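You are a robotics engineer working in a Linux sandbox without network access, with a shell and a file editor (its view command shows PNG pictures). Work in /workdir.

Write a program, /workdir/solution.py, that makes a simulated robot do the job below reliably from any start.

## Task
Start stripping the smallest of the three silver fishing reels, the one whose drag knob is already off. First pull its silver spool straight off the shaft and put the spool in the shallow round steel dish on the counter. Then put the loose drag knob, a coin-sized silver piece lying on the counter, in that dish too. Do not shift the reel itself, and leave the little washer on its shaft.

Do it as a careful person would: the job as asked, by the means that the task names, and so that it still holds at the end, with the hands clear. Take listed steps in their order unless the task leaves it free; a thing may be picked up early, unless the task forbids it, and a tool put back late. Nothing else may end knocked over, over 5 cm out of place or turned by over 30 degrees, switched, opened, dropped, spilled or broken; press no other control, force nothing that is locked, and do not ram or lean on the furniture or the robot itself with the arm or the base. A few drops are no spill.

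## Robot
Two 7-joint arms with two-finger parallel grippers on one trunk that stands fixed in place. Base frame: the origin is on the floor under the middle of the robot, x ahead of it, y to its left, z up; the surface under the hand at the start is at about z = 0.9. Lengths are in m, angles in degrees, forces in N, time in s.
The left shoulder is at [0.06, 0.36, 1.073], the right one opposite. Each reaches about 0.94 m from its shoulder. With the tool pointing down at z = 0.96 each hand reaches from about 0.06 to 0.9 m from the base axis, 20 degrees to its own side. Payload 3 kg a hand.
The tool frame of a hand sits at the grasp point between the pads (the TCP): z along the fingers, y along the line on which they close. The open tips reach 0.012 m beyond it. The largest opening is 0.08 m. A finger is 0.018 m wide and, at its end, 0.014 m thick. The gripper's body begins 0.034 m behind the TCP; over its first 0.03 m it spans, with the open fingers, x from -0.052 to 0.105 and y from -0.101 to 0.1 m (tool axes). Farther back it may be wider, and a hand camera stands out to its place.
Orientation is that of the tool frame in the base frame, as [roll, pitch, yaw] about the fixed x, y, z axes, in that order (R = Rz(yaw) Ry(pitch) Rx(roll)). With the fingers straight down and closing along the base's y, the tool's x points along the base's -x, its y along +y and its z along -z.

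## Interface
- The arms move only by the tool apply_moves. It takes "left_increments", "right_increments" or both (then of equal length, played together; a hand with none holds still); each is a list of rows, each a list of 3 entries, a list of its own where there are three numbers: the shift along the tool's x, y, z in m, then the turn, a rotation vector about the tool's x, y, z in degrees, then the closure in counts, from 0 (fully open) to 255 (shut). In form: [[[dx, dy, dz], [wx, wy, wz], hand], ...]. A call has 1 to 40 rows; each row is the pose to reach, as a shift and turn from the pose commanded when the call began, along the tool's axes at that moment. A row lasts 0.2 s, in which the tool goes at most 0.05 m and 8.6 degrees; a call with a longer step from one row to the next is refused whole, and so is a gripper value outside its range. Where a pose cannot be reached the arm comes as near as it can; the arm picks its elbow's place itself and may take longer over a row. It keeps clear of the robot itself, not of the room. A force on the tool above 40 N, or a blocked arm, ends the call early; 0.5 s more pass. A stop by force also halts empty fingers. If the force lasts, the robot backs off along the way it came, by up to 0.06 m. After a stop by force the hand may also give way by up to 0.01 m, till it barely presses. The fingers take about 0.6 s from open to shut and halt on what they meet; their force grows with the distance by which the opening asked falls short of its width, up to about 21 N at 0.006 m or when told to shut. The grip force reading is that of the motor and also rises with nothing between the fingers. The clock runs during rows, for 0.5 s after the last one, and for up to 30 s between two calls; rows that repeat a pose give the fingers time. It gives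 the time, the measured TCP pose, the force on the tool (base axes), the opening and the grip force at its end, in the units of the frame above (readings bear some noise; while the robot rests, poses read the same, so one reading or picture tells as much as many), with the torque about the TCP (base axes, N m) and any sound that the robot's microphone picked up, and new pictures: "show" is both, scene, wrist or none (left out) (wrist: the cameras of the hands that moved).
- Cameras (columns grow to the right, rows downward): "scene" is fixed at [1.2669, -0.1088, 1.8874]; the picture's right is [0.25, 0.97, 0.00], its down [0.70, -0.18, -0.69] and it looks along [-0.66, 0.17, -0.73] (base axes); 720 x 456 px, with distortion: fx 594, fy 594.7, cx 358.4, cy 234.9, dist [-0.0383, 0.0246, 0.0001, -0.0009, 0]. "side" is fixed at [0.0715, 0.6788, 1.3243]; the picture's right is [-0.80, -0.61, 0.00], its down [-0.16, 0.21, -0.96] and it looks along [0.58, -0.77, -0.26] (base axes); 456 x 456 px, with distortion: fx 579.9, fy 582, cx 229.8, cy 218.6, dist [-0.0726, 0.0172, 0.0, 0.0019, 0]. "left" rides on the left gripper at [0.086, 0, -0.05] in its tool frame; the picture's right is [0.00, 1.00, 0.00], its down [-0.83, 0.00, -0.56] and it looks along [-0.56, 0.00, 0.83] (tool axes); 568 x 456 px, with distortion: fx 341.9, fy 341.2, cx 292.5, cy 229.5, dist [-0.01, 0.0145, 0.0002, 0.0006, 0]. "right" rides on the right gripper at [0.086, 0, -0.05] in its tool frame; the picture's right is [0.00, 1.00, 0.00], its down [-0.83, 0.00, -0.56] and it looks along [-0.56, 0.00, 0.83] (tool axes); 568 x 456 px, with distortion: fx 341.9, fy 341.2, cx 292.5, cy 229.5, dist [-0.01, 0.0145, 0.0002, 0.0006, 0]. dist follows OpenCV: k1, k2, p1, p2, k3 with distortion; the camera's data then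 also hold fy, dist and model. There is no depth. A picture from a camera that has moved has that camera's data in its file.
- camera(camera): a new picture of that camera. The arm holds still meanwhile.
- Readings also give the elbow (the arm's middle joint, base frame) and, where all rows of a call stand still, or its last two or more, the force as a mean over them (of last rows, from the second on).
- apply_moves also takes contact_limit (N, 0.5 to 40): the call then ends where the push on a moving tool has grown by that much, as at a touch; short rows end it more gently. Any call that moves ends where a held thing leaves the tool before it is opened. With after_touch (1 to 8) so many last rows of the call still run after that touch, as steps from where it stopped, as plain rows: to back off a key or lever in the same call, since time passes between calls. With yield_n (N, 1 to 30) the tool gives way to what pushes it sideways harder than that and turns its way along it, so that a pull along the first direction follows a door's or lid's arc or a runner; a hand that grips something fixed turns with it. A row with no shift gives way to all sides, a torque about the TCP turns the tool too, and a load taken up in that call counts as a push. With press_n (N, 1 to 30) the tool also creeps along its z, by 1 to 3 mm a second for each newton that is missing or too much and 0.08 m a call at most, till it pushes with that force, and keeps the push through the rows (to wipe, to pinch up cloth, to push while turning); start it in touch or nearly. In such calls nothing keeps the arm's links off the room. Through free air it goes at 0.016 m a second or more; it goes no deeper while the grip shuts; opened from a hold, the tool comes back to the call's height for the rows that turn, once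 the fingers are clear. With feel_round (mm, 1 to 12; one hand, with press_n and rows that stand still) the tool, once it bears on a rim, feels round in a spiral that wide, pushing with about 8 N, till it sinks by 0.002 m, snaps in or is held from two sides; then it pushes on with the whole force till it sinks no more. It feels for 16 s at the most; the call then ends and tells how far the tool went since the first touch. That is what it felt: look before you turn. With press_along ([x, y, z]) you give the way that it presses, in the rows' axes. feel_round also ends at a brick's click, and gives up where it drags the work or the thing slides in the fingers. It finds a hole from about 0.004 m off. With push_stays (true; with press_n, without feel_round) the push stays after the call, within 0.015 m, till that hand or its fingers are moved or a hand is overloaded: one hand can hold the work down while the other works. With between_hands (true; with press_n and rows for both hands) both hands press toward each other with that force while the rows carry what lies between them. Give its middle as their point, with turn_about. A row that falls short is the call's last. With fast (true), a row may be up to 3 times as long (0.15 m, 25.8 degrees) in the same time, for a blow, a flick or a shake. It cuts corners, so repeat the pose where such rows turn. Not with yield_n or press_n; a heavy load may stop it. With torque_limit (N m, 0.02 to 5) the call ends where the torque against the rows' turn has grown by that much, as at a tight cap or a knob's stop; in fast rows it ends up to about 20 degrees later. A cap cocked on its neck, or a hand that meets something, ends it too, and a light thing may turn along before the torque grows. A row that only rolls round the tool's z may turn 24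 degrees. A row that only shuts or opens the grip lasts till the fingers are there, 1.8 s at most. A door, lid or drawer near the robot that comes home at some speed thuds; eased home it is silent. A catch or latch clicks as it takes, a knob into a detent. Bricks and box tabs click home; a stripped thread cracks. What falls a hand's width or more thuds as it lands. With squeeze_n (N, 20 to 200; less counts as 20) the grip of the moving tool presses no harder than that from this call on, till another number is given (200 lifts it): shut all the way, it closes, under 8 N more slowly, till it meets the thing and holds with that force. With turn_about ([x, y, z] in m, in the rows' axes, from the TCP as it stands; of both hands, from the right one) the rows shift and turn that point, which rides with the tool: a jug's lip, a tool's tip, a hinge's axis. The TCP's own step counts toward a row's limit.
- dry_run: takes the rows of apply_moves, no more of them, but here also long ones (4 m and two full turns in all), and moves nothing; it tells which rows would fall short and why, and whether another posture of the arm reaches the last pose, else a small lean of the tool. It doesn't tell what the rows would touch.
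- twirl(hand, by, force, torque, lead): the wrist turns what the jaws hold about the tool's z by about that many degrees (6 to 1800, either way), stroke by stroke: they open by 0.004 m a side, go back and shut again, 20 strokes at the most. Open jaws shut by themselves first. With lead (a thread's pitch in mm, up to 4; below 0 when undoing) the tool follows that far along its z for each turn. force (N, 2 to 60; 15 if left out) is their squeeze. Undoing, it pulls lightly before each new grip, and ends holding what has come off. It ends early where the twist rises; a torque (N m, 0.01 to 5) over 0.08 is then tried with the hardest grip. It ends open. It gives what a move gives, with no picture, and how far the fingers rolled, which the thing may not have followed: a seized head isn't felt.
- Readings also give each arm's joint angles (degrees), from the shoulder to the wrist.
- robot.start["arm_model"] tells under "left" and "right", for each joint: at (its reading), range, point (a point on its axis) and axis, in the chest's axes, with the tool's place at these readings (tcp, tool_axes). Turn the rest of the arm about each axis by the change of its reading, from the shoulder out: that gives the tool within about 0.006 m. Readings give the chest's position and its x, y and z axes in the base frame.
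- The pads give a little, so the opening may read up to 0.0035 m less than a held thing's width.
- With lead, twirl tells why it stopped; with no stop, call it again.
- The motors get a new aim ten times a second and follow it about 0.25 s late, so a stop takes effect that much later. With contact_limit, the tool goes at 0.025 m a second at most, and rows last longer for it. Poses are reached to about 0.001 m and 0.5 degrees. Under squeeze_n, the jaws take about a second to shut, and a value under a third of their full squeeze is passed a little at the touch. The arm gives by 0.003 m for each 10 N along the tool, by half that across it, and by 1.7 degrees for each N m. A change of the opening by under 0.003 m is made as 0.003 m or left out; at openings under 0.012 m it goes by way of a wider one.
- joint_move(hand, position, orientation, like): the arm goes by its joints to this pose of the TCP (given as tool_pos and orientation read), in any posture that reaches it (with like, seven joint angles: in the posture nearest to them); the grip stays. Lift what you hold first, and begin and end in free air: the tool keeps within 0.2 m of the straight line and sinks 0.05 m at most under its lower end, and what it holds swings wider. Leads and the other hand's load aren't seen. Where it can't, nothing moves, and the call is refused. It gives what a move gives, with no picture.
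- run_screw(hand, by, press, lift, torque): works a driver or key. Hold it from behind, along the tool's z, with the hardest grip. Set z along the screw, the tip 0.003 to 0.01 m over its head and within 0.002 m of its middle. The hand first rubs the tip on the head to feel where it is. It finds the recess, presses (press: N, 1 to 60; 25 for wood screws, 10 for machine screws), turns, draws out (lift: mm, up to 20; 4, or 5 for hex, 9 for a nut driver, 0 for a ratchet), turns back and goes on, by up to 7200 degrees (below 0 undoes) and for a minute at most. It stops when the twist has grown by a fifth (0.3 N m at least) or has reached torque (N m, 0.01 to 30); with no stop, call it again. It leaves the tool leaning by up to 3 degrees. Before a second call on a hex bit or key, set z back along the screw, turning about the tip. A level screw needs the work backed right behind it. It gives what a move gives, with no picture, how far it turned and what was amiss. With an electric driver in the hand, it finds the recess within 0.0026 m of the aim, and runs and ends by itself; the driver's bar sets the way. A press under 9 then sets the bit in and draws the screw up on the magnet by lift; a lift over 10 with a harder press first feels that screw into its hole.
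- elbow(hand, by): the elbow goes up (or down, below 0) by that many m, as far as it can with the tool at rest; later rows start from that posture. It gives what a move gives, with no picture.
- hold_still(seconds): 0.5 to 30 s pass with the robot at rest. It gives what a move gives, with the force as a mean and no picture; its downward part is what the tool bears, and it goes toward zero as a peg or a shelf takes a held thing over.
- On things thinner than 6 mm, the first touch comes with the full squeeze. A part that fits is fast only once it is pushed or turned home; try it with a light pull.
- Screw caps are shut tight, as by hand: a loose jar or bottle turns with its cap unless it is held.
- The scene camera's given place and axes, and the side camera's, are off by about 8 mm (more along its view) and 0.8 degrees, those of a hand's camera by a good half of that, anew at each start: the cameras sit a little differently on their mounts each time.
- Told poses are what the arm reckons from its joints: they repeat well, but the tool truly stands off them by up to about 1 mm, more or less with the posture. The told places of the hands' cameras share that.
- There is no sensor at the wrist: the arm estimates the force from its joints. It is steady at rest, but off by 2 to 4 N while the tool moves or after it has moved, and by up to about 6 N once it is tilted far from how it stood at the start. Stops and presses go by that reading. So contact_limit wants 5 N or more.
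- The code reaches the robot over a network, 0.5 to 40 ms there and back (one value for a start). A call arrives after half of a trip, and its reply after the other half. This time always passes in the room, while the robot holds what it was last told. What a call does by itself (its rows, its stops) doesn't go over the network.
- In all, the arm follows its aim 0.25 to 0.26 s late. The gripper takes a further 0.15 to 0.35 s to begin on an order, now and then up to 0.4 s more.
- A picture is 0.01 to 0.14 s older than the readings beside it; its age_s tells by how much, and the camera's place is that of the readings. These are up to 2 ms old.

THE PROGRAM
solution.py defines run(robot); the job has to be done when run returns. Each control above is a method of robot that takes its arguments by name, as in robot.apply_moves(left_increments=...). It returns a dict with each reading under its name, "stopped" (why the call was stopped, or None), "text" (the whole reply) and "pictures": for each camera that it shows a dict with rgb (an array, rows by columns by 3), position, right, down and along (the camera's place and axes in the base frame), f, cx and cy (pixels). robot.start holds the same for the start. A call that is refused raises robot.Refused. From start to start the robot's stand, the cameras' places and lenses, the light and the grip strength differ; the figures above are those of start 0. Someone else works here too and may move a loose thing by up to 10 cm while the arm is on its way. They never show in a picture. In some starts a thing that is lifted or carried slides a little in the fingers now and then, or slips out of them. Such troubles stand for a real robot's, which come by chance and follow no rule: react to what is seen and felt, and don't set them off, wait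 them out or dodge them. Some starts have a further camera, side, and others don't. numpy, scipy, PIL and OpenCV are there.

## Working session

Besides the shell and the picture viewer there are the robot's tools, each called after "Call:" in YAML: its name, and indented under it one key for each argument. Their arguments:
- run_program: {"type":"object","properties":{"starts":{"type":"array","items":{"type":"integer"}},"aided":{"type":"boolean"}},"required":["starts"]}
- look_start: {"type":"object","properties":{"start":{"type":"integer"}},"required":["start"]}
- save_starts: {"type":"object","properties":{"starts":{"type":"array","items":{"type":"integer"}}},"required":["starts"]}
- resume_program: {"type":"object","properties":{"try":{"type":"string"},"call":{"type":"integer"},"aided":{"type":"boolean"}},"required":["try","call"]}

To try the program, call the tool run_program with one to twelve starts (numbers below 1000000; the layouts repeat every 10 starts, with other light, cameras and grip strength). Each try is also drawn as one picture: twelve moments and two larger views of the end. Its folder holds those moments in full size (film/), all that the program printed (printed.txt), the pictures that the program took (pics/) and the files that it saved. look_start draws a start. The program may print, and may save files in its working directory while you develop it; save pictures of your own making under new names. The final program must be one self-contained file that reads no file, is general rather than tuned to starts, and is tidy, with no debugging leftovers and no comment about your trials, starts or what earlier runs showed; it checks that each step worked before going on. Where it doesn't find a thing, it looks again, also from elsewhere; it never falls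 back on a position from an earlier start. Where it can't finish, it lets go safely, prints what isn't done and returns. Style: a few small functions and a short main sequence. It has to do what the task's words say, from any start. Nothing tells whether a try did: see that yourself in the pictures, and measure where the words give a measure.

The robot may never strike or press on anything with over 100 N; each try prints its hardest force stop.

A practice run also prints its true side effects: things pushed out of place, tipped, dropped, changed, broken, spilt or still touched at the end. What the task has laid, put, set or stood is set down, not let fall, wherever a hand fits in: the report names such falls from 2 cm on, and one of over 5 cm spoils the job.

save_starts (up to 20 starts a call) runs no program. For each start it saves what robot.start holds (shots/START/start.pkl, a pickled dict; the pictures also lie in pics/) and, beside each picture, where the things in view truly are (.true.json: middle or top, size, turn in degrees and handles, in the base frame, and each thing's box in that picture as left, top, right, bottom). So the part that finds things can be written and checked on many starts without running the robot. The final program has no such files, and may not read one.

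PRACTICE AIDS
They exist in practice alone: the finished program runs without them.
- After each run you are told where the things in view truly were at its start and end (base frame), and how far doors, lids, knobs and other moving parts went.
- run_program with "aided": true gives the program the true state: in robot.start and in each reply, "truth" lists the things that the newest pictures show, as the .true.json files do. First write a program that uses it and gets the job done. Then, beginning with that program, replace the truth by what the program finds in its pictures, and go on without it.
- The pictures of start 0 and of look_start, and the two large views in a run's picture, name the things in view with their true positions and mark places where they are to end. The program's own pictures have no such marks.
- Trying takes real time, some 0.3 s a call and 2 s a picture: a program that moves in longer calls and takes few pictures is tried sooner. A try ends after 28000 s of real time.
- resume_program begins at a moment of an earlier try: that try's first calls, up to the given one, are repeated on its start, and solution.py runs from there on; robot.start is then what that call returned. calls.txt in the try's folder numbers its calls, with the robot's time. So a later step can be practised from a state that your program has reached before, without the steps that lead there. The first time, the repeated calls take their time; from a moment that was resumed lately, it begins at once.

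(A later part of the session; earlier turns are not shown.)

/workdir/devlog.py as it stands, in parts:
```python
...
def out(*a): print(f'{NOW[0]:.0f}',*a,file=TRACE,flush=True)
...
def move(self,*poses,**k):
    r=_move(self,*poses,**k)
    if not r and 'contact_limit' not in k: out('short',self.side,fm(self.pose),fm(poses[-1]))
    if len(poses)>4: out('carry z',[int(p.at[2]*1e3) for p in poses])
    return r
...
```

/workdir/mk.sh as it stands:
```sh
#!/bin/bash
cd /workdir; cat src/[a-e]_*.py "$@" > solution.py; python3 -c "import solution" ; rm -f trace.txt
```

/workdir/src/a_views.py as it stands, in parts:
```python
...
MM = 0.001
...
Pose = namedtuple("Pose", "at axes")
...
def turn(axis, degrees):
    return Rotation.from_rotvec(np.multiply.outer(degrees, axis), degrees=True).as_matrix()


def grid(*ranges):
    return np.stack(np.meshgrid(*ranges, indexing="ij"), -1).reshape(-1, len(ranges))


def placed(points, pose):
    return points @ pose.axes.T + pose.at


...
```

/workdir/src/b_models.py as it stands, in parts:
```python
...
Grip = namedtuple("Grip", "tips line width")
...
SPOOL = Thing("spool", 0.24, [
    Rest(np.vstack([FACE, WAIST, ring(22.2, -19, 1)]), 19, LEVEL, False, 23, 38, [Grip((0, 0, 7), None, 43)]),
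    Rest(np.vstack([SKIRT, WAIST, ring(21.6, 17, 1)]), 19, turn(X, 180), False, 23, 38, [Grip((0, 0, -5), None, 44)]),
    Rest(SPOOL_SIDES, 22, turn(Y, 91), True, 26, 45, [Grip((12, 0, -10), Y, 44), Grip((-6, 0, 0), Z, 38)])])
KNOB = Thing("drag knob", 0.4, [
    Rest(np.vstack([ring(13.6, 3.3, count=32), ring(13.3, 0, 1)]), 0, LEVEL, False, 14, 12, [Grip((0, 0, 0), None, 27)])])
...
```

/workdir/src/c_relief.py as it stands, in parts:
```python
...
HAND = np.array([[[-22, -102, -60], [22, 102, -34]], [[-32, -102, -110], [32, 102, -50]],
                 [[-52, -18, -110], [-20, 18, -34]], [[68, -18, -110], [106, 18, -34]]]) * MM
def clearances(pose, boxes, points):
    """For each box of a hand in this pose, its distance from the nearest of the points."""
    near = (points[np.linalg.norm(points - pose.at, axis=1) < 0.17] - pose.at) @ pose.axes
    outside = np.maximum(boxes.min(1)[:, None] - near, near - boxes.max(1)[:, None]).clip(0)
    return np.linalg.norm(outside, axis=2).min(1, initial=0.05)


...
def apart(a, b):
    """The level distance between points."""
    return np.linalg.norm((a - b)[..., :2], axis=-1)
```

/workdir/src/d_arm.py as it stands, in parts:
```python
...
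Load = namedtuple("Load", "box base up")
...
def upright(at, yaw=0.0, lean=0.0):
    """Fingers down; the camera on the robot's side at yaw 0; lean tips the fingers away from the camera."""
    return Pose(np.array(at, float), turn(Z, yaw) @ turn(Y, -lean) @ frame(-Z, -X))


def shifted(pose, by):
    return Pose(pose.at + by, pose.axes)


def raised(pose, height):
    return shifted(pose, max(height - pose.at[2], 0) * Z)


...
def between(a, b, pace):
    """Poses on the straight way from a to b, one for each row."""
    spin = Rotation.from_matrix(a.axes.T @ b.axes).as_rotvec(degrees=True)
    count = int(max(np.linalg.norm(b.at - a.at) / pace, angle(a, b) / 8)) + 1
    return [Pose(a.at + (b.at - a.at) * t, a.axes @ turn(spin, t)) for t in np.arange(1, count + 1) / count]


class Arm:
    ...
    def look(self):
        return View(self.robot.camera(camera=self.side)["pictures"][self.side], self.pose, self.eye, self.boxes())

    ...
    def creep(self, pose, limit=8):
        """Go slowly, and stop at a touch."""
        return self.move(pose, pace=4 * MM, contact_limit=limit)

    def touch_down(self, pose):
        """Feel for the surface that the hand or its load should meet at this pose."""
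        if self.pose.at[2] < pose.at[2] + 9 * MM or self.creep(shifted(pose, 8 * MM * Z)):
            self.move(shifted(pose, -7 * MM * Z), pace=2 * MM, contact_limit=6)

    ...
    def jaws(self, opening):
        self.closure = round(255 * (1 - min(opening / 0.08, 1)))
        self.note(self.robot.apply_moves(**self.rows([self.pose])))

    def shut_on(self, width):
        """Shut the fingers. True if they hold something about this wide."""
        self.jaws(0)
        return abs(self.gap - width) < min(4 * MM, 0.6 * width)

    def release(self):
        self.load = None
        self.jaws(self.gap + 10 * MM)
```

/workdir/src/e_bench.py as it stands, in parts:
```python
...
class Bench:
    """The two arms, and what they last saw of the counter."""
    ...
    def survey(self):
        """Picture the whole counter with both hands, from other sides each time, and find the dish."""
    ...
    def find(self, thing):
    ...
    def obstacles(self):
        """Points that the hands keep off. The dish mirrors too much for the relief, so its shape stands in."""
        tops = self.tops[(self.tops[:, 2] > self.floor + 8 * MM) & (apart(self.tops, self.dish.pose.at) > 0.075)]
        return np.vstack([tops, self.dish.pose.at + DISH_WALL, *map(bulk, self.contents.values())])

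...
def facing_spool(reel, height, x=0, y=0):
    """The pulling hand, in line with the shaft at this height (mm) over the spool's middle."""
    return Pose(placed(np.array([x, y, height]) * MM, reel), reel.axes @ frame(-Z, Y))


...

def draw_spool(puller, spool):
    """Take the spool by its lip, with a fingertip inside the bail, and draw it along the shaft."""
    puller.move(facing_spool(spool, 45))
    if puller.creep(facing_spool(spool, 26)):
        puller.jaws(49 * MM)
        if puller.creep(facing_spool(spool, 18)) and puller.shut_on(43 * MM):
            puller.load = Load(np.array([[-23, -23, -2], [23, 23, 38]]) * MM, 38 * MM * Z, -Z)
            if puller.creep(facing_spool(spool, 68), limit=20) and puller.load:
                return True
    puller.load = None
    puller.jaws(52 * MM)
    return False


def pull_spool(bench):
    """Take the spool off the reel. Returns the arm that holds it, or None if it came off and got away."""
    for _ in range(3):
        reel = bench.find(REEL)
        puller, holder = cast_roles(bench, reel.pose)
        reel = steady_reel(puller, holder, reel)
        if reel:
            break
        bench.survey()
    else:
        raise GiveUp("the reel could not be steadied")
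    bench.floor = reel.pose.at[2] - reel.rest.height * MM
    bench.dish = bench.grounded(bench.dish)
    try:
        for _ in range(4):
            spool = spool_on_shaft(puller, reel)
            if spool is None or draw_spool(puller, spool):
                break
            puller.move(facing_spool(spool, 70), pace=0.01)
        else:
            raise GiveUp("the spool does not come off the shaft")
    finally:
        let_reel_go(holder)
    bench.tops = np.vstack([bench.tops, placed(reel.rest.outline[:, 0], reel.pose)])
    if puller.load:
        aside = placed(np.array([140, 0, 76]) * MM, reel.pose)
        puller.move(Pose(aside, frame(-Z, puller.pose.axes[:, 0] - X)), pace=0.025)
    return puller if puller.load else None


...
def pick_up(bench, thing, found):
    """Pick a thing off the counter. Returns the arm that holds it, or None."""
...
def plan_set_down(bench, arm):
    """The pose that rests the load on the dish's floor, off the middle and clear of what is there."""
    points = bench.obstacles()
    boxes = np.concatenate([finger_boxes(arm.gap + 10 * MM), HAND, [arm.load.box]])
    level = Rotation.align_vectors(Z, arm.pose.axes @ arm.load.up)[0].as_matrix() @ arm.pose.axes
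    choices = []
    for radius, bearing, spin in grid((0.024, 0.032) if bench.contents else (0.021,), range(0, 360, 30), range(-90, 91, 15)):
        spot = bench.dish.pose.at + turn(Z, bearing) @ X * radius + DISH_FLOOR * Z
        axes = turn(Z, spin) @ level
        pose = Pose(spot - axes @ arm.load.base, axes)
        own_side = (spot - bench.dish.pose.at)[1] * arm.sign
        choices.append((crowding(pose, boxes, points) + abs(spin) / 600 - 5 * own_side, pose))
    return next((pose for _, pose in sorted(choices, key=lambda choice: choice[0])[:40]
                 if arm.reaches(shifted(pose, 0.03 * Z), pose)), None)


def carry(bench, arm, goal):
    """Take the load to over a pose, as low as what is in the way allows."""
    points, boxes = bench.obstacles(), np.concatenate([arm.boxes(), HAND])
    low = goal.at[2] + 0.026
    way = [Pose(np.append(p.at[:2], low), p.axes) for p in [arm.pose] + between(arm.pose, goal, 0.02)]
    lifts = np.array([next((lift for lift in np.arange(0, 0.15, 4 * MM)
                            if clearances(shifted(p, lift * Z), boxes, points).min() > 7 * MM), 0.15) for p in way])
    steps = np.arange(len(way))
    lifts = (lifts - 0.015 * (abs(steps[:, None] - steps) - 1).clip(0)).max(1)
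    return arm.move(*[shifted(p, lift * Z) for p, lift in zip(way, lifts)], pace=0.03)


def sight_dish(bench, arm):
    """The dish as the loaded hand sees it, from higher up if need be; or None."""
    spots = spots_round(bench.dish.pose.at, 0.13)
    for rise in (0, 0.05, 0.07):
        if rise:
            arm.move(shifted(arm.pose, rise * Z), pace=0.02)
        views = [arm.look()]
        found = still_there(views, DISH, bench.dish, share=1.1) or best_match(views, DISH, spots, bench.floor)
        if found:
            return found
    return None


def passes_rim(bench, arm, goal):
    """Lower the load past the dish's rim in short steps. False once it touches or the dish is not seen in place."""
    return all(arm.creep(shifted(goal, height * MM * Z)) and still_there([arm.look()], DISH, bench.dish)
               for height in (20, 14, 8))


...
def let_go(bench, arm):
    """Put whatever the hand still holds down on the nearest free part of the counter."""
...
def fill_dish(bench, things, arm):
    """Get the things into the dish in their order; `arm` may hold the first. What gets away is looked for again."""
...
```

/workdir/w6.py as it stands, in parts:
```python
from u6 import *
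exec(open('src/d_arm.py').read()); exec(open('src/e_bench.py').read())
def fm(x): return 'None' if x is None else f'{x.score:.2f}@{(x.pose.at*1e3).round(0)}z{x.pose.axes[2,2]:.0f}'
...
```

Call:
run_program:
  starts: [3,2,9,5]
  aided: true

```text
start 3: the program ran to its end; ended at 513 s after 353 calls; force stops 0; side effects: none; picture: runs/013_start3/film.png
truly, at the start (base frame, m): small silver reel middle [0.644, 0.064, 0.938], turned -103.0 degrees; small silver reel spool middle [0.672, 0.081, 0.962], turned -103.0 degrees; parts dish middle [0.423, -0.1, 0.911], turned -90.0 degrees; small silver reel drag knob middle [0.707, -0.015, 0.906], turned -90.0 degrees; bronze reel bail middle [0.651, 0.348, 1.0], turned to -0.0 degrees (shut 0.0, open 118.0); bronze reel drag knob middle [0.628, 0.378, 1.002], turned -93.0 degrees; bronze reel spool middle [0.632, 0.36, 0.98], turned -93.0 degrees; bronze reel rotor middle [0.636, 0.344, 0.96], turned to -0.0 degrees (shut 0.0, open 360.0); bronze reel anti-reverse switch middle [0.664, 0.328, 0.944], turned to -22.0 degrees (shut -22.0, open 22.0); bronze reel middle [0.598, 0.332, 0.949], turned -93.0 degrees; bronze reel crank middle [0.638, 0.367, 0.917], turned to -0.0 degrees (shut 0.0, open 360.0); small silver reel bail middle [0.691, 0.093, 0.959], turned to -0.0 degrees (shut 0.0, open 118.0); bronze reel grip middle [0.641, 0.421, 0.917], turned to 0.0 degrees (shut 0.0, open 360.0); small silver reel grip middle [0.687, 0.127, 0.913], turned to 0.0 degrees (shut 0.0, open 360.0); small silver reel rotor middle [0.673, 0.068, 0.946], turned to -0.0 degrees (shut 0.0, open 360.0); small silver reel crank middle [0.678, 0.085, 0.913], turned to -0.0 degrees (shut 0.0, open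 360.0)
truly, at the end (base frame, m): small silver reel middle [0.642, 0.063, 0.938], turned -104.0 degrees; small silver reel spool middle [0.364, -0.094, 0.923], turned -74.0 degrees; parts dish middle [0.363, -0.073, 0.911], turned -90.0 degrees; small silver reel drag knob middle [0.363, -0.049, 0.91], turned -111.0 degrees; bronze reel drag knob middle [0.628, 0.378, 1.002], turned -93.0 degrees; bronze reel spool middle [0.632, 0.36, 0.98], turned -93.0 degrees; bronze reel bail middle [0.651, 0.348, 1.0], turned to -0.0 degrees (shut 0.0, open 118.0); bronze reel rotor middle [0.636, 0.344, 0.96], turned to -0.0 degrees (shut 0.0, open 360.0); large silver reel bail middle [0.698, -0.34, 0.996], turned to -0.0 degrees (shut 0.0, open 118.0); bronze reel middle [0.598, 0.332, 0.949], turned -93.0 degrees; bronze reel anti-reverse switch middle [0.664, 0.328, 0.944], turned to -22.0 degrees (shut -22.0, open 22.0); bronze reel crank middle [0.638, 0.367, 0.917], turned to -0.0 degrees (shut 0.0, open 360.0); bronze reel grip middle [0.641, 0.421, 0.917], turned to 0.0 degrees (shut 0.0, open 360.0); large silver reel drag knob middle [0.727, -0.316, 1.005], turned -115.0 degrees; crumpled tissue middle [0.615, -0.272, 0.912], its own corners [[0.636, -0.201, 0.911], [0.681, -0.221, 0.914], [0.589, -0.338, 0.9], [0.569, -0.344, 0.91]], 20% lying open; large silver reel spool middle [0.725, -0.335, 0.982], turned -115.0 degrees
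truly, parts that move: bronze reel bail turns from 0 (shut) to 118 (open) degrees: -0 at the start, -0 to -0 on the way, -0 at the end; bronze reel rotor turns from 0 (shut) to 360 (open) degrees: -0 at the start, -0 to -0 on the way, -0 at the end; bronze reel anti-reverse switch turns from -22 (shut) to 22 (open) degrees: -22 at the start, -22 to -22 on the way, -22 at the end; bronze reel crank turns from 0 (shut) to 360 (open) degrees: -0 at the start, -0 to -0 on the way, -0 at the end; small silver reel bail turns from 0 (shut) to 118 (open) degrees: -0 at the start, -0 to -0 on the way, -0 at the end; bronze reel grip turns from 0 (shut) to 360 (open) degrees: 0 at the start, 0 to 0 on the way, 0 at the end; small silver reel grip turns from 0 (shut) to 360 (open) degrees: 0 at the start, -14.9 to 6 on the way, -10.7 at the end; small silver reel rotor turns from 0 (shut) to 360 (open) degrees: -0 at the start, -3.4 to -0 on the way, -3.3 at the end

start 2: the program ran to its end; ended at 180 s after 147 calls; force stops 0; side effects: none; picture: runs/013_start2/film.png
truly, at the start (base frame, m): small silver reel middle [0.694, 0.064, 0.938], turned -103.0 degrees; small silver reel spool middle [0.722, 0.08, 0.962], turned -103.0 degrees; parts dish middle [0.473, -0.1, 0.911], turned -90.0 degrees; small silver reel drag knob middle [0.757, -0.015, 0.906], turned -90.0 degrees; bronze reel bail middle [0.701, 0.348, 1.0], turned to -0.0 degrees (shut 0.0, open 118.0); bronze reel drag knob middle [0.678, 0.377, 1.002], turned -93.0 degrees; bronze reel spool middle [0.682, 0.359, 0.98], turned -93.0 degrees; bronze reel rotor middle [0.686, 0.344, 0.96], turned to -0.0 degrees (shut 0.0, open 360.0); bronze reel middle [0.648, 0.332,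 0.949], turned -93.0 degrees; crumpled tissue middle [0.665, -0.273, 0.912], its own corners [[0.686, -0.202, 0.911], [0.731, -0.221, 0.914], [0.639, -0.339, 0.9], [0.619, -0.344, 0.91]], 20% lying open; large silver reel bail middle [0.748, -0.34, 0.996], turned to -0.0 degrees (shut 0.0, open 118.0); bronze reel crank middle [0.688, 0.366, 0.917], turned to -0.0 degrees (shut 0.0, open 360.0); large silver reel drag knob middle [0.777, -0.316, 1.005], turned -115.0 degrees; medium silver reel drag knob middle [0.773, -0.181, 0.99], turned -129.0 degrees; medium silver reel spool middle [0.766, -0.196, 0.97], turned -129.0 degrees; bronze reel grip middle [0.691, 0.421, 0.917], turned to 0.0 degrees (shut 0.0, open 360.0)
truly, at the end (base frame, m): small silver reel middle [0.693, 0.063, 0.938], turned -104.0 degrees; small silver reel spool middle [0.463, -0.083, 0.923], turned -147.0 degrees; parts dish middle [0.473, -0.1, 0.911], turned -90.0 degrees; small silver reel drag knob middle [0.486, -0.12, 0.91], turned -61.0 degrees; bronze reel drag knob middle [0.678, 0.377, 1.002], turned -93.0 degrees; bronze reel spool middle [0.682, 0.359, 0.98], turned -93.0 degrees; bronze reel bail middle [0.701, 0.348, 1.0], turned to -0.0 degrees (shut 0.0, open 118.0); bronze reel rotor middle [0.686, 0.344, 0.96], turned to -0.0 degrees (shut 0.0, open 360.0); bronze reel middle [0.648, 0.332, 0.949], turned -93.0 degrees; large silver reel bail middle [0.748, -0.34, 0.996], turned to -0.0 degrees (shut 0.0, open 118.0); bronze reel crank middle [0.688, 0.366, 0.917], turned to -0.0 degrees (shut 0.0, open 360.0); crumpled tissue middle [0.665, -0.273, 0.912], its own corners [[0.686, -0.202, 0.911], [0.731, -0.221, 0.914], [0.639, -0.339, 0.9], [0.619, -0.344, 0.91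]], 20% lying open; large silver reel drag knob middle [0.777, -0.316, 1.005], turned -115.0 degrees; large silver reel spool middle [0.775, -0.335, 0.982], turned -115.0 degrees; large silver reel rotor middle [0.773, -0.352, 0.962], turned to 0.0 degrees (shut 0.0, open 360.0); pen middle [0.71, -0.46, 0.904], turned -145.0 degrees
truly, parts that move: bronze reel bail turns from 0 (shut) to 118 (open) degrees: -0 at the start, -0 to -0 on the way, -0 at the end; bronze reel rotor turns from 0 (shut) to 360 (open) degrees: -0 at the start, -0 to -0 on the way, -0 at the end; large silver reel bail turns from 0 (shut) to 118 (open) degrees: -0 at the start, -0 to -0 on the way, -0 at the end; bronze reel crank turns from 0 (shut) to 360 (open) degrees: -0 at the start, -0 to -0 on the way, -0 at the end; bronze reel grip turns from 0 (shut) to 360 (open) degrees: 0 at the start, 0 to 0 on the way, 0 at the end; small silver reel bail turns from 0 (shut) to 118 (open) degrees: -0 at the start, -0 to -0 on the way, -0 at the end; small silver reel grip turns from 0 (shut) to 360 (open) degrees: 0 at the start, -8.5 to 1.9 on the way, -8.5 at the end; small silver reel rotor turns from 0 (shut) to 360 (open) degrees: -0 at the start, -3.5 to -0 on the way, -3.4 at the end

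start 9: the program ran to its end; ended at 177 s after 132 calls; force stops 0; side effects: none; picture: runs/013_start9/film.png
truly, at the start (base frame, m): small silver reel middle [0.644, 0.064, 0.938], turned -103.0 degrees; small silver reel spool middle [0.672, 0.08, 0.962], turned -103.0 degrees; parts dish middle [0.423, -0.1, 0.911], turned -90.0 degrees; small silver reel drag knob middle [0.707, -0.015, 0.906], turned -90.0 degrees; bronze reel bail middle [0.651, 0.348, 1.0], turned to -0.0 degrees (shut 0.0, open 118.0); bronze reel drag knob middle [0.628, 0.377, 1.002], turned -93.0 degrees; bronze reel spool middle [0.632, 0.359, 0.98], turned -93.0 degrees; bronze reel rotor middle [0.636, 0.344, 0.96], turned to -0.0 degrees (shut 0.0, open 360.0); medium silver reel drag knob middle [0.723, -0.181, 0.99], turned -129.0 degrees; bronze reel anti-reverse switch middle [0.664, 0.327, 0.944], turned to -22.0 degrees (shut -22.0, open 22.0); large silver reel bail middle [0.698, -0.34, 0.996], turned to -0.0 degrees (shut 0.0, open 118.0); medium silver reel spool middle [0.716, -0.196, 0.97], turned -129.0 degrees; large silver reel drag knob middle [0.727, -0.316, 1.005], turned -115.0 degrees; bronze reel middle [0.598, 0.332, 0.949], turned -93.0 degrees; medium silver reel bail middle [0.738, -0.208, 0.979], turned to -0.0 degrees (shut 0.0, open 118.0); medium silver reel rotor middle [0.711, -0.209, 0.953], turned to -0.0 degrees (shut 0.0, open 360.0)
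truly, at the end (base frame, m): small silver reel middle [0.642, 0.064, 0.938], turned -104.0 degrees; small silver reel spool middle [0.41, -0.082, 0.923], turned -147.0 degrees; parts dish middle [0.423, -0.1, 0.911], turned -90.0 degrees; small silver reel drag knob middle [0.435, -0.119, 0.91], turned -83.0 degrees; bronze reel drag knob middle [0.628, 0.377, 1.002], turned -93.0 degrees; bronze reel spool middle [0.632, 0.359, 0.98], turned -93.0 degrees; bronze reel bail middle [0.651, 0.348, 1.0], turned to -0.0 degrees (shut 0.0, open 118.0); bronze reel rotor middle [0.636, 0.344, 0.96], turned to -0.0 degrees (shut 0.0, open 360.0); large silver reel bail middle [0.698, -0.34, 0.996], turned to -0.0 degrees (shut 0.0, open 118.0); bronze reel middle [0.598, 0.332, 0.949], turned -93.0 degrees; bronze reel anti-reverse switch middle [0.664, 0.327, 0.944], turned to -22.0 degrees (shut -22.0, open 22.0); bronze reel crank middle [0.638, 0.366, 0.917], turned to -0.0 degrees (shut 0.0, open 360.0); bronze reel grip middle [0.641, 0.421, 0.917], turned to 0.0 degrees (shut 0.0, open 360.0); large silver reel drag knob middle [0.727, -0.316, 1.005], turned -115.0 degrees; crumpled tissue middle [0.615, -0.273, 0.912], its own corners [[0.636, -0.202, 0.911], [0.681, -0.221, 0.914], [0.589, -0.338, 0.9], [0.569, -0.344, 0.91]], 20% lying open; large silver reel spool middle [0.725, -0.335, 0.982], turned -115.0 degrees
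truly, parts that move: bronze reel bail turns from 0 (shut) to 118 (open) degrees: -0 at the start, -0 to -0 on the way, -0 at the end; bronze reel rotor turns from 0 (shut) to 360 (open) degrees: -0 at the start, -0 to -0 on the way, -0 at the end; bronze reel anti-reverse switch turns from -22 (shut) to 22 (open) degrees: -22 at the start, -22 to -22 on the way, -22 at the end; large silver reel bail turns from 0 (shut) to 118 (open) degrees: -0 at the start, -0 to -0 on the way, -0 at the end; medium silver reel bail turns from 0 (shut) to 118 (open) degrees: -0 at the start, -0 to -0 on the way, -0 at the end; medium silver reel rotor turns from 0 (shut) to 360 (open) degrees: -0 at the start, -0 to -0 on the way, -0 at the end; bronze reel crank turns from 0 (shut) to 360 (open) degrees: -0 at the start, -0 to -0 on the way, -0 at the end; bronze reel grip turns from 0 (shut) to 360 (open) degrees: 0 at the start, 0 to 0 on the way, 0 at the end

start 5: the program ran to its end; ended at 181 s after 151 calls; force stops 0; side effects: none; picture: runs/013_start5/film.png
truly, at the start (base frame, m): small silver reel middle [0.694, 0.064, 0.938], turned -103.0 degrees; small silver reel spool middle [0.722, 0.08, 0.962], turned -103.0 degrees; parts dish middle [0.473, -0.1, 0.911], turned -90.0 degrees; small silver reel drag knob middle [0.757, -0.015, 0.906], turned -90.0 degrees; bronze reel drag knob middle [0.678, 0.377, 1.002], turned -93.0 degrees; bronze reel bail middle [0.701, 0.348, 1.0], turned to -0.0 degrees (shut 0.0, open 118.0); bronze reel spool middle [0.682, 0.359, 0.98], turned -93.0 degrees; bronze reel rotor middle [0.686, 0.344, 0.96], turned to -0.0 degrees (shut 0.0, open 360.0); bronze reel middle [0.648, 0.332, 0.949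], turned -93.0 degrees; large silver reel bail middle [0.748, -0.34, 0.996], turned to -0.0 degrees (shut 0.0, open 118.0); bronze reel anti-reverse switch middle [0.714, 0.327, 0.944], turned to -22.0 degrees (shut -22.0, open 22.0); large silver reel drag knob middle [0.777, -0.316, 1.005], turned -115.0 degrees; crumpled tissue middle [0.665, -0.273, 0.912], its own corners [[0.686, -0.202, 0.911], [0.731, -0.221, 0.914], [0.639, -0.339, 0.9], [0.619, -0.344, 0.91]], 20% lying open; bronze reel crank middle [0.688, 0.366, 0.917], turned to -0.0 degrees (shut 0.0, open 360.0); medium silver reel drag knob middle [0.773, -0.181, 0.99], turned -129.0 degrees; large silver reel spool middle [0.775, -0.335, 0.982], turned -115.0 degrees
truly, at the end (base frame, m): small silver reel middle [0.694, 0.063, 0.938], turned -104.0 degrees; small silver reel spool middle [0.463, -0.082, 0.923], turned -146.0 degrees; parts dish middle [0.473, -0.1, 0.911], turned -90.0 degrees; small silver reel drag knob middle [0.486, -0.121, 0.91], turned -60.0 degrees; bronze reel drag knob middle [0.678, 0.377, 1.002], turned -93.0 degrees; bronze reel spool middle [0.682, 0.359, 0.98], turned -93.0 degrees; bronze reel bail middle [0.701, 0.348, 1.0], turned to -0.0 degrees (shut 0.0, open 118.0); bronze reel rotor middle [0.686, 0.344, 0.96], turned to -0.0 degrees (shut 0.0, open 360.0); bronze reel middle [0.648, 0.332, 0.949], turned -93.0 degrees; large silver reel bail middle [0.748, -0.34, 0.996], turned to -0.0 degrees (shut 0.0, open 118.0); bronze reel anti-reverse switch middle [0.714, 0.327, 0.944], turned to -22.0 degrees (shut -22.0, open 22.0); banner middle [0.549, 0.67, 0.983], its own corners [[0.455, 0.846, 0.982], [0.396, 0.554, 0.979], [0.634, 0.5, 0.981], [0.693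, 0.793, 0.984]], 100% lying open; crumpled tissue middle [0.665, -0.273, 0.912], its own corners [[0.686, -0.202, 0.911], [0.731, -0.221, 0.914], [0.639, -0.339, 0.9], [0.619, -0.344, 0.91]], 20% lying open; large silver reel drag knob middle [0.777, -0.316, 1.005], turned -115.0 degrees; large silver reel spool middle [0.775, -0.335, 0.982], turned -115.0 degrees; large silver reel rotor middle [0.773, -0.352, 0.962], turned to 0.0 degrees (shut 0.0, open 360.0)
truly, parts that move: bronze reel bail turns from 0 (shut) to 118 (open) degrees: -0 at the start, -0 to -0 on the way, -0 at the end; bronze reel rotor turns from 0 (shut) to 360 (open) degrees: -0 at the start, -0 to -0 on the way, -0 at the end; large silver reel bail turns from 0 (shut) to 118 (open) degrees: -0 at the start, -0 to -0 on the way, -0 at the end; bronze reel anti-reverse switch turns from -22 (shut) to 22 (open) degrees: -22 at the start, -22 to -22 on the way, -22 at the end; bronze reel crank turns from 0 (shut) to 360 (open) degrees: -0 at the start, -0 to -0 on the way, -0 at the end; medium silver reel rotor turns from 0 (shut) to 360 (open) degrees: -0 at the start, -0 to -0 on the way, -0 at the end; medium silver reel bail turns from 0 (shut) to 118 (open) degrees: -0 at the start, -0 to -0 on the way, -0 at the end; bronze reel grip turns from 0 (shut) to 360 (open) degrees: 0 at the start, 0 to 0 on the way, 0 at the end
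```

```bash
cd /workdir; cut -c1-120 runs/013_start3/trace.txt | tail -n +8; for r in 2 9 5; do echo == $r; grep -v "knobless\|True" runs/013_start$r/trace.txt | cut -c1-90 | tail -n +6 | tr '\n' ';'; echo; done
```

```text
99 shut left 0.0422 [669.6  91.8 974.3]y78
102 draw_spool True 
111 STOP stopped in row 5 (left hand): the held thing left the tool; the comman [ 587.9  134.5 1005.2]y52
111 short left [ 587.9  134.5 1005.2]y52 [529.7 142.5 999.3]y33
159 best_match dish 20 0.73@[423.4 -99.6 898.4]z1 
159 best_match spool 20 0.48@[508.2 122.8 918.4]z1 
159 plan_grasp left w43 0 0 
189 still_there spool 3 0.60@[508.6 123.  919.2]z1 
192 still_there spool 1 0.52@[510.1 122.6 918.3]z1 
194 shut left 0.0422 [509.4 122.7 936.9]y0
194 pick_up spool left 
194 plan_set_down [423.4 -78.6 941.3]y0 
195 STOP stopped in row 4 (left hand): the held thing left the tool; the comman [494.4  89.1 967.1]y0
195 short left [494.4  89.1 967.1]y0 [423.4 -78.6 967.3]y0
195 carry z [967, 967, 967, 967, 967, 967, 967, 967, 967, 967, 967, 967]
195 set_down False 
246 best_match dish 20 0.71@[423.6 -99.4 898.3]z1 
246 best_match spool 20 0.48@[514.7 137.5 918.3]z1 
246 plan_grasp left w43 0 0 
277 still_there spool 3 0.61@[515.1 137.7 918.9]z1 
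280 still_there spool 1 0.53@[516.  137.3 918.3]z1 
282 shut left 0.0435 [514.9 137.9 936.9]y0
282 pick_up spool left 
282 plan_set_down [423.6 -78.4 941.3]y0 
285 STOP stopped in row 12 (left hand): the held thing left the tool; the comma [439.8 -39.1 968.6]y-0
285 short left [439.8 -39.1 968.6]y-0 [423.6 -78.4 967.3]y0
285 carry z [967, 967, 967, 967, 967, 967, 967, 967, 967, 967, 967, 967, 967]
285 set_down False 
333 best_match dish 20 0.75@[365.2 -73.5 898.4]z1 
333 best_match spool 20 0.47@[ 4.503e+02 -6.000e-01  9.185e+02]z1 
333 plan_grasp right w43 20 0 
368 still_there spool 3 0.55@[ 4.505e+02 -8.000e-01  9.188e+02]z1 
371 still_there spool 1 0.63@[4.515e+02 1.000e-01 9.183e+02]z1 
373 shut right 0.0432 [4.502e+02 5.000e-01 9.376e+02]y20
373 pick_up spool right 
373 plan_set_down [365.2 -94.5 941.3]y5 
375 carry z [967, 967, 967, 967, 967, 967, 967, 967]
375 still_there dish 1 0.58@[365.1 -73.5 899.3]z1 
377 still_there dish 1 0.55@[364.9 -73.7 899.3]z1 
378 still_there dish 1 0.58@[364.9 -73.7 899.3]z1 
379 still_there dish 1 0.54@[365.1 -73.7 899.3]z1 
381 touch [365.5 -94.4 941.9]y5
382 set_down True 
391 still_there dish 4 0.62@[365.2 -73.4 899.9]z1 
391 best_match spool 4 0.58@[365.5 -94.7 923.3]z1 
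391 lie_in_dish True 
391 best_match drag knob 20 0.63@[708.  -15.4 897.8]z1 
391 plan_grasp right w27 90 0 
404 still_there drag knob 3 0.59@[707.1 -14.8 899.1]z1 
409 touch [707.6 -14.2 912.2]y90
409 still_there drag knob 1 0.46@[707.2 -14.4 899.3]z1 
410 shut right 0.0262 [707.6 -14.2 912.2]y90
410 pick_up drag knob right 
410 plan_set_down [365.2 -49.4 915.3]y90 
414 carry z [941, 941, 941, 941, 941, 941, 941, 941, 941, 941, 941, 941, 941, 941, 941, 941, 941, 941, 941]
414 still_there dish 1 None 0.42@[365.1 -72.9 899.3]z1
414 best_match dish 1 0.42@[365.1 -72.9 899.3]z1 
416 still_there dish 1 0.46@[364.9 -73.  899.3]z1 
417 still_there dish 1 0.41@[365.1 -73.2 899.3]z1 
418 still_there dish 1 0.34@[365.  -73.2 899.3]z1 
420 touch [365.5 -48.7 916.2]y90
421 set_down True 
431 still_there dish 4 0.61@[363.6 -72.5 899.9]z1 
431 best_match spool 4 0.56@[364.1 -93.6 922.9]z1 
431 best_match drag knob 4 None 
431 lie_in_dish False 
483 best_match dish 20 0.73@[363.8 -72.9 898.7]z1 
483 best_match spool 20 0.54@[363.9 -94.3 921.3]z1 
483 best_match drag knob 20 0.55@[363.  -48.8 901.8]z1 
== 2
113 carry z [967, 967, 967, 967, 967, 967, 967, 967, 967, 967, 967, 967, 967, 967, 967];113 still_there dish 1 0.56@[473.3 -99.8 899.3]z1 ;114 still_there dish 1 0.56@[473.1 -99.6 899.3]z1 ;116 still_there dish 1 0.59@[473.1 -99.9 899.3]z1 ;117 still_there dish 1 0.55@[473.2 -99.8 899.3]z1 ;119 touch [462.9 -82.4 943.8]y33;130 still_there dish 4 0.58@[473.4 -99.8 900.3]z1 ;130 best_match spool 4 0.61@[463.1 -83.1 922.8]z1 ;130 best_match drag knob 20 0.64@[756.7 -16.3 900.2]z1 ;130 plan_grasp right w27 90 12 ;142 still_there drag knob 3 0.50@[757.5 -14.1 899.9]z1 ;147 touch [757.7 -11.1 913.8]y90;147 still_there drag knob 1 0.36@[758.  -15.3 899.3]z1 ;148 shut right 0.026 [757.7 -11.1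 913.8]y90;148 pick_up drag knob right ;148 plan_set_down [ 483.7 -117.7  916.3]y120 ;152 carry z [942, 942, 942, 942, 942, 942, 942, 942, 942, 942, 942, 942, 942, 943, 958, 95;152 still_there dish 1 0.58@[472.9 -98.7 899.3]z1 ;154 still_there dish 1 0.43@[472.9 -99.  899.3]z1 ;155 still_there dish 1 0.40@[472.8 -99.  899.3]z1 ;156 still_there dish 1 None 0.32@[472.9 -98.9 899.3]z1;156 plan_set_down [ 483.3 -116.6  916.3]y120 ;158 still_there dish 1 0.56@[473.  -98.7 899.3]z1 ;160 still_there dish 1 0.43@[473.  -99.1 899.3]z1 ;161 still_there dish 1 0.40@[472.7 -98.8 899.3]z1 ;162 still_there dish 1 None 0.30@[472.6 -98.9 899.3]z1;164 touch [ 483.8 -116.6  917.9]y120;176 still_there dish 4 0.61@[473.3 -98.6 899.7]z1 ;176 best_match spool 4 0.60@[462.8 -82.3 923.1]z1 ;176 best_match drag knob 4 0.59@[ 485.4 -119.1  904. ]z1 ;
== 9
115 carry z [967, 967, 967, 967, 967, 967, 967, 967, 967, 967, 967, 967, 967, 967, 967];115 still_there dish 1 0.61@[422.8 -99.  899.7]z1 ;116 still_there dish 1 0.59@[422.6 -99.1 899.7]z1 ;117 still_there dish 1 0.56@[422.9 -99.  899.7]z1 ;119 still_there dish 1 0.52@[423.1 -99.  899.7]z1 ;121 touch [412.2 -81.6 941.1]y32;132 still_there dish 4 0.56@[422.9 -99.3 899.8]z1 ;132 best_match spool 4 0.59@[410.7 -81.7 922.2]z1 ;132 best_match drag knob 20 0.61@[707.8 -14.9 897.5]z1 ;132 plan_grasp right w27 90 0 ;144 still_there drag knob 3 0.56@[707.9 -15.1 900.4]z1 ;149 touch [707.8 -15.6 912.5]y90;149 still_there drag knob 1 0.50@[708.3 -15.2 899.7]z1 ;150 shut right 0.0264 [707.8 -15.6 912.5]y90;150 pick_up drag knob right ;150 plan_set_down [ 434.9 -120.   915.7]y120 ;154 carry z [941, 941, 941, 941, 941, 941, 941, 941, 941, 941, 941, 941, 941, 941, 941, 94;154 still_there dish 1 0.56@[423.7 -99.4 899.7]z1 ;156 still_there dish 1 0.58@[423.8 -99.7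 899.7]z1 ;157 still_there dish 1 0.58@[423.4 -99.7 899.7]z1 ;158 still_there dish 1 0.55@[423.4 -99.9 899.7]z1 ;160 touch [ 435.7 -119.8  916.7]y120;172 still_there dish 4 0.59@[423.5 -99.3 899.7]z1 ;172 best_match spool 4 0.60@[410.8 -81.9 922.9]z1 ;172 best_match drag knob 4 0.57@[ 435.8 -118.6  904.3]z1 ;
== 5
112 carry z [968, 968, 968, 968, 968, 968, 968, 968, 968, 968, 968, 968, 968, 968, 968];112 still_there dish 1 0.51@[ 473.  -100.2  900.7]z1 ;114 still_there dish 1 0.52@[ 472.9 -100.2  900.7]z1 ;115 still_there dish 1 0.54@[ 473.  -100.1  900.7]z1 ;116 still_there dish 1 0.54@[ 473.  -100.2  900.7]z1 ;118 touch [462.2 -82.6 944.5]y33;130 still_there dish 4 0.58@[ 473.1 -100.5  900.9]z1 ;130 best_match spool 4 0.63@[463.1 -83.2 923.4]z1 ;130 best_match drag knob 20 0.67@[756.7 -15.6 899.2]z1 ;130 plan_grasp right w27 90 12 ;142 still_there drag knob 3 0.52@[757.6 -14.6 900.4]z1 ;146 touch [757.5 -11.3 914. ]y90;146 still_there drag knob 1 0.33@[757.3 -18.1 900.7]z1 ;148 shut right 0.0259 [757.6 -11.3 914. ]y90;148 pick_up drag knob right ;148 plan_set_down [ 483.4 -118.4  917.7]y120 ;152 carry z [943, 943, 943, 943, 943, 947, 947, 947, 943, 943, 943, 943, 943, 944, 959, 95;152 still_there dish 1 0.52@[473.5 -99.5 900.7]z1 ;154 still_there dish 1 0.43@[ 473.3 -100.   900.7]z1 ;155 still_there dish 1 0.39@[473.2 -99.9 900.7]z1 ;156 still_there dish 1 None 0.30@[473.2 -99.6 900.7]z1;156 plan_set_down [ 483.8 -117.4  917.7]y120 ;158 still_there dish 1 0.53@[473.  -99.5 900.7]z1 ;160 still_there dish 1 0.44@[473.3 -99.6 900.7]z1 ;161 still_there dish 1 0.37@[473.6 -99.8 900.7]z1 ;162 still_there dish 1 None 0.28@[ 475.6 -100.5  900.7]z1;164 touch [ 484.4 -117.6  917.9]y120;176 still_there dish 4 0.62@[473.5 -98.8 899.7]z1 ;176 best_match spool 4 0.58@[463.1 -81.6 923.3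]z1 ;176 best_match drag knob 4 0.62@[ 486.3 -120.3  904.6]z1 ;
```

```bash
cd /workdir; cat > exp1.py <<'E'

def _run(robot):
    bench = Bench(robot); bench.survey(); arm = pull_spool(bench)
    if arm: let_go(bench, arm)
    for trial in range(8):
        bench.survey(); found = bench.find(SPOOL)
        depth = (-8, 7)[trial % 2]
        if not found.rest.directed:
            found = found._replace(rest=found.rest._replace(grips=[Grip((0, 0, depth * found.pose.axes[2, 2]), None, 44)]))
        arm = pick_up(bench, SPOOL, found)
        if not arm: continue
        home = arm.pose; t0 = NOW[0]
        a = Pose(np.array([0.42, 0.12, home.at[2] + 0.026]), home.axes); b = shifted(a, 0.1 * Y)
        out('DEPTH', depth); carry(bench, arm, shifted(a, -0.026 * Z))
        for k in range(10):
            if not arm.load: break
            arm.move((b, a)[k % 2], pace=0.03)
            if arm.load:
                p = arm.pose; arm.touch_down(shifted(p, -0.026 * Z)); out('SLIDE', round((arm.pose.at[2] - home.at[2]) * 1e3, 1), arm.gap)
                if k < 9: arm.move(p, pace=0.02)
        out('END', depth, 'held' if arm.load else 'LOST', round(NOW[0] - t0))
        arm.release()
E
./mk.sh devlog.py exp1.py
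```

```text
(no output)
```

Call:
run_program:
  starts: [3]
  aided: true

```text
start 3: the program ran to its end; ended at 1128 s after 745 calls; force stops 0; side effects: none; picture: runs/014_start3/film.png
truly, at the start (base frame, m): small silver reel middle [0.644, 0.064, 0.938], turned -103.0 degrees; small silver reel spool middle [0.672, 0.081, 0.962], turned -103.0 degrees; parts dish middle [0.423, -0.1, 0.911], turned -90.0 degrees; small silver reel drag knob middle [0.707, -0.015, 0.906], turned -90.0 degrees; bronze reel bail middle [0.651, 0.348, 1.0], turned to -0.0 degrees (shut 0.0, open 118.0); bronze reel drag knob middle [0.628, 0.378, 1.002], turned -93.0 degrees; bronze reel spool middle [0.632, 0.36, 0.98], turned -93.0 degrees; bronze reel rotor middle [0.636, 0.344, 0.96], turned to -0.0 degrees (shut 0.0, open 360.0); bronze reel anti-reverse switch middle [0.664, 0.328, 0.944], turned to -22.0 degrees (shut -22.0, open 22.0); bronze reel middle [0.598, 0.332, 0.949], turned -93.0 degrees; bronze reel crank middle [0.638, 0.367, 0.917], turned to -0.0 degrees (shut 0.0, open 360.0); small silver reel bail middle [0.691, 0.093, 0.959], turned to -0.0 degrees (shut 0.0, open 118.0); bronze reel grip middle [0.641, 0.421, 0.917], turned to 0.0 degrees (shut 0.0, open 360.0); small silver reel grip middle [0.687, 0.127, 0.913], turned to 0.0 degrees (shut 0.0, open 360.0); small silver reel rotor middle [0.673, 0.068, 0.946], turned to -0.0 degrees (shut 0.0, open 360.0); small silver reel crank middle [0.678, 0.085, 0.913], turned to -0.0 degrees (shut 0.0, open 360.0)
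truly, at the end (base frame, m): small silver reel middle [0.644, 0.063, 0.938], turned -104.0 degrees; small silver reel spool middle [0.42, 0.12, 0.919], turned -145.0 degrees; parts dish middle [0.423, -0.1, 0.911], turned -90.0 degrees; small silver reel drag knob middle [0.707, -0.015, 0.906], turned -90.0 degrees; small silver reel washer middle [0.671, 0.077, 0.96], turned -104.0 degrees; small silver reel rotor middle [0.672, 0.066, 0.946], turned to -3.5 degrees (shut 0.0, open 360.0); small silver reel crank middle [0.677, 0.083, 0.913], turned to -0.7 degrees (shut 0.0, open 360.0); small silver reel grip middle [0.687, 0.124, 0.913], turned to -46.6 degrees (shut 0.0, open 360.0); small silver reel bail middle [0.691, 0.091, 0.958], turned to -0.0 degrees (shut 0.0, open 118.0); 47 g barrel sinker middle [0.572, 0.146, 0.709], turned -92.0 degrees; small silver reel anti-reverse switch middle [0.691, 0.05, 0.934], turned to -22.0 degrees (shut -22.0, open 22.0); 51 g barrel sinker middle [0.575, 0.164, 0.709], turned -93.0 degrees; 81 g barrel sinker middle [0.58, 0.182, 0.71], turned -94.0 degrees; bronze reel middle [0.598, 0.332, 0.949], turned -93.0 degrees; long tray middle [0.608, 0.166, 0.72], turned -91.0 degrees; 66 g barrel sinker middle [0.58, 0.233, 0.71], turned -95.0 degrees
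truly, parts that move: bronze reel bail turns from 0 (shut) to 118 (open) degrees: -0 at the start, -0 to -0 on the way, -0 at the end; bronze reel rotor turns from 0 (shut) to 360 (open) degrees: -0 at the start, -0 to -0 on the way, -0 at the end; bronze reel anti-reverse switch turns from -22 (shut) to 22 (open) degrees: -22 at the start, -22 to -22 on the way, -22 at the end; bronze reel crank turns from 0 (shut) to 360 (open) degrees: -0 at the start, -0 to -0 on the way, -0 at the end; small silver reel bail turns from 0 (shut) to 118 (open) degrees: -0 at the start, -0 to -0 on the way, -0 at the end; bronze reel grip turns from 0 (shut) to 360 (open) degrees: 0 at the start, 0 to 0 on the way, 0 at the end; small silver reel grip turns from 0 (shut) to 360 (open) degrees: 0 at the start, -46.6 to 1.5 on the way, -46.6 at the end; small silver reel rotor turns from 0 (shut) to 360 (open) degrees: -0 at the start, -3.5 to -0 on the way, -3.5 at the end
```

```bash
cd /workdir; grep "DEPTH\|SLIDE\|END\|STOP\|best_match spool\|pick_up" runs/014_start3/trace.txt | cut -c1-60 | tr '\n' ';'
```

```text
164 best_match spool 20 0.49@[498.  118.5 919.3]z1 ;200 pick_up spool left ;200 DEPTH -8;207 SLIDE -0.1 0.0422;214 SLIDE -0.2 0.0422;220 SLIDE 1.3 0.0418;226 SLIDE 1.2 0.0418;232 SLIDE 1.4 0.0418;239 SLIDE 1.4 0.0418;245 SLIDE 1.2 0.0418;251 SLIDE 1.3 0.0418;257 SLIDE 1.3 0.0418;264 SLIDE 1.4 0.0418;264 END -8 held 64;315 best_match spool 20 0.48@[419.6 118.2 918.8]z1 ;351 pick_up spool left ;351 DEPTH 7;357 SLIDE 2.1 0.0422;363 SLIDE 2.4 0.0422;369 SLIDE 2.3 0.0422;376 SLIDE 2.0 0.0422;382 SLIDE 2.2 0.0422;388 SLIDE 2.3 0.0422;394 SLIDE 8.6 0.0422;400 SLIDE 8.4 0.0422;405 SLIDE 8.6 0.0422;410 SLIDE 8.7 0.0422;410 END 7 held 60;460 best_match spool 20 0.46@[420.8 119.3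 918.9]z1 ;499 pick_up spool None ;548 best_match spool 20 0.49@[360.4 119.3 918.9]z1 ;583 pick_up spool left ;583 DEPTH 7;584 STOP stopped in row 4 (left hand): the held thing left t;584 END 7 LOST 1;637 best_match spool 20 0.48@[371.  122.6 918.7]z1 ;672 pick_up spool left ;672 DEPTH -8;679 SLIDE -0.2 0.0428;685 SLIDE -0.3 0.0428;692 SLIDE -0.4 0.0428;698 SLIDE -0.2 0.0428;704 SLIDE -0.5 0.0428;711 SLIDE -0.3 0.0428;717 SLIDE -0.3 0.0428;724 SLIDE -0.2 0.0428;730 SLIDE -0.4 0.0428;737 SLIDE -0.2 0.0428;737 END -8 held 65;785 best_match spool 20 0.47@[418.3 118.8 918.8]z1 ;822 pick_up spool left ;822 DEPTH 7;824 STOP stopped in row 5 (left hand): the held thing left t;824 END 7 LOST 3;874 best_match spool 20 0.53@[417.8 214.7 919.1]z1 ;912 pick_up spool left ;912 DEPTH -8;919 SLIDE 0.2 0.0422;925 SLIDE 0.0 0.0422;932 SLIDE 0.1 0.0422;938 SLIDE 0.1 0.0422;945 SLIDE -0.2 0.0422;951 SLIDE 1.1 0.0418;957 SLIDE 1.1 0.0418;964 SLIDE 0.7 0.0418;970 SLIDE 0.9 0.0418;976 SLIDE 0.9 0.0418;976 END -8 held 65;1027 best_match spool 20 0.48@[419.8 117.3 919. ]z1 ;1064 pick_up spool left ;1064 DEPTH 7;1070 SLIDE 0.0 0.0422;1076 SLIDE -0.2 0.0422;1083 SLIDE -0.1 0.0422;1090 SLIDE -0.3 0.0422;1096 SLIDE 1.2 0.0422;1102 SLIDE 1.0 0.0422;1108 SLIDE 1.2 0.0422;1114 SLIDE 1.0 0.0422;1121 SLIDE 1.4 0.0422;1127 SLIDE 1.0 0.0422;1127 END 7 held 63;
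```

```bash
cd /workdir; python3 - <<'E'
p='src/b_models.py'; s=open(p).read()
s=s.replace("[Grip((0, 0, 7), None, 43)]","[Grip((0, 0, -6), None, 43)]").replace("[Grip((0, 0, -5), None, 44)]","[Grip((0, 0, 5), None, 43)]")
open(p,'w').write(s)
p='src/e_bench.py'; s=open(p).read()
old=s[s.index("def draw_spool("):s.index("def pull_spool")]
new='''def draw_spool(puller, spool):
    """Take the spool by its lip and skirt, with one finger inside the bail, and draw it along the shaft."""
    puller.move(facing_spool(spool, 45))
    if puller.creep(facing_spool(spool, 26)):
        puller.jaws(49 * MM)
        if puller.creep(facing_spool(spool, 7)) and puller.shut_on(43 * MM):
            puller.load = Load(np.array([[-23, -23, -13], [23, 23, 27]]) * MM, 27 * MM * Z, -Z)
            if puller.creep(facing_spool(spool, 57), limit=20) and puller.load:
                return True
    puller.load = None
    puller.jaws(49 * MM)
    return False


'''
s=s.replace(old,new)
s=s.replace("placed(np.array([140, 0, 76]) * MM, reel.pose)","placed(np.array([140, 0, 65]) * MM, reel.pose)")
s=s.replace("grid((0.024, 0.032) if bench.contents else (0.021,),","grid((0.024, 0.028, 0.032) if bench.contents else (0.021,),")
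old=s[s.index("def carry("):s.index("def sight_dish")]
new='''def over_obstacles(corners, boxes, points):
    """The way through the corners, each pose lifted as far as it needs to be. Near its end it may pass closer."""
    way = [corners[0]] + [pose for a, b in zip(corners, corners[1:]) for pose in between(a, b, 0.02)]
    lifts = []
    for pose in way:
        margin = min(2 * MM + 0.1 * apart(pose.at, way[-1].at), 8 * MM)
        lifts.append(next((lift for lift in np.arange(0, 0.15, 4 * MM)
                           if clearances(shifted(pose, lift * Z), boxes, points).min() > margin), 0.15))
    steps = np.arange(len(way))
    lifts = (lifts - 0.015 * (abs(steps[:, None] - steps) - 1).clip(0)).max(1)
    return [shifted(pose, lift * Z) for pose, lift in zip(way, lifts)]


def carry(bench, arm, goal):
    """Take the load to just over a pose by the lowest way, so that it would not fall far."""
    points, boxes = bench.obstacles(), np.concatenate([arm.boxes(), HAND])
    end = shifted(goal, 0.025 * Z)
    start = Pose(np.append(arm.pose.at[:2], end.at[2]), arm.pose.axes)
    detours = [[]] + [[shifted(end, turn(Z, bearing) @ X * 0.09)] for bearing in range(0, 360, 30)]
    ways = [over_obstacles([start, *detour, end], boxes, points) for detour in detours]
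    return arm.move(*min(ways, key=lambda way: sum(pose.at[2] - end.at[2] + 0.015 for pose in way)), pace=0.03)


'''
s=s.replace(old,new)
s=s.replace("for height in (20, 14, 8))","for height in (19, 13))")
open(p,'w').write(s)
E
cat > exp2.py <<'E'

_sh=Arm.shut_on
def sh(self,w):
    if w>0.04: self.look()
    return _sh(self,w)
Arm.shut_on=sh
def truth(robot,name):
    for c in ('right','left','scene'):
        for t in robot.camera(camera=c).get('truth') or []:
            if t['name']==name: return t
def _run(robot):
    bench = Bench(robot); bench.survey(); arm = pull_spool(bench)
    if not arm: bench.survey()
    fill_dish(bench, [SPOOL], arm)
    for trial in range(6):
        found = bench.find(KNOB)
        global plan_grasp
        if trial: plan_grasp = lambda b, f: (bench.arms[1], f.rest.grips[0], -90, 12)
        arm = pick_up(bench, KNOB, found)
        if arm:
            arm.move(raised(arm.pose, 1.05)); arm.move(upright([0.42, -0.3, 1.05], -90, 0)); arm.move(upright([0.42, -0.3, 1.0], -90, -105), upright([0.42, -0.3, 0.972], -90, -105))
            arm.jaws(0.06); arm.move(upright([0.42, -0.33, 1.1], -90, -60), upright([0.42, -0.33, 1.1], -90, 0))
        bench.survey(); arm = bench.arms[1]; arm.move(upright([0.44,-0.28,1.15]))
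        t = truth(robot, 'small silver reel drag knob'); out('TRUTH', t)
        if t and t['tilt'] > 60:
            c = np.array(t['centre'])
            for yaw in (-150, -100, -50, 0, 50, 100):
                for h in (0.15, 0.06, 0.025):
                    arm.move(upright(c + h * Z, yaw)); flipped(arm)
            return
def flipped(arm): arm.look()
E
./mk.sh devlog.py exp2.py
```

```text
(no output)
```

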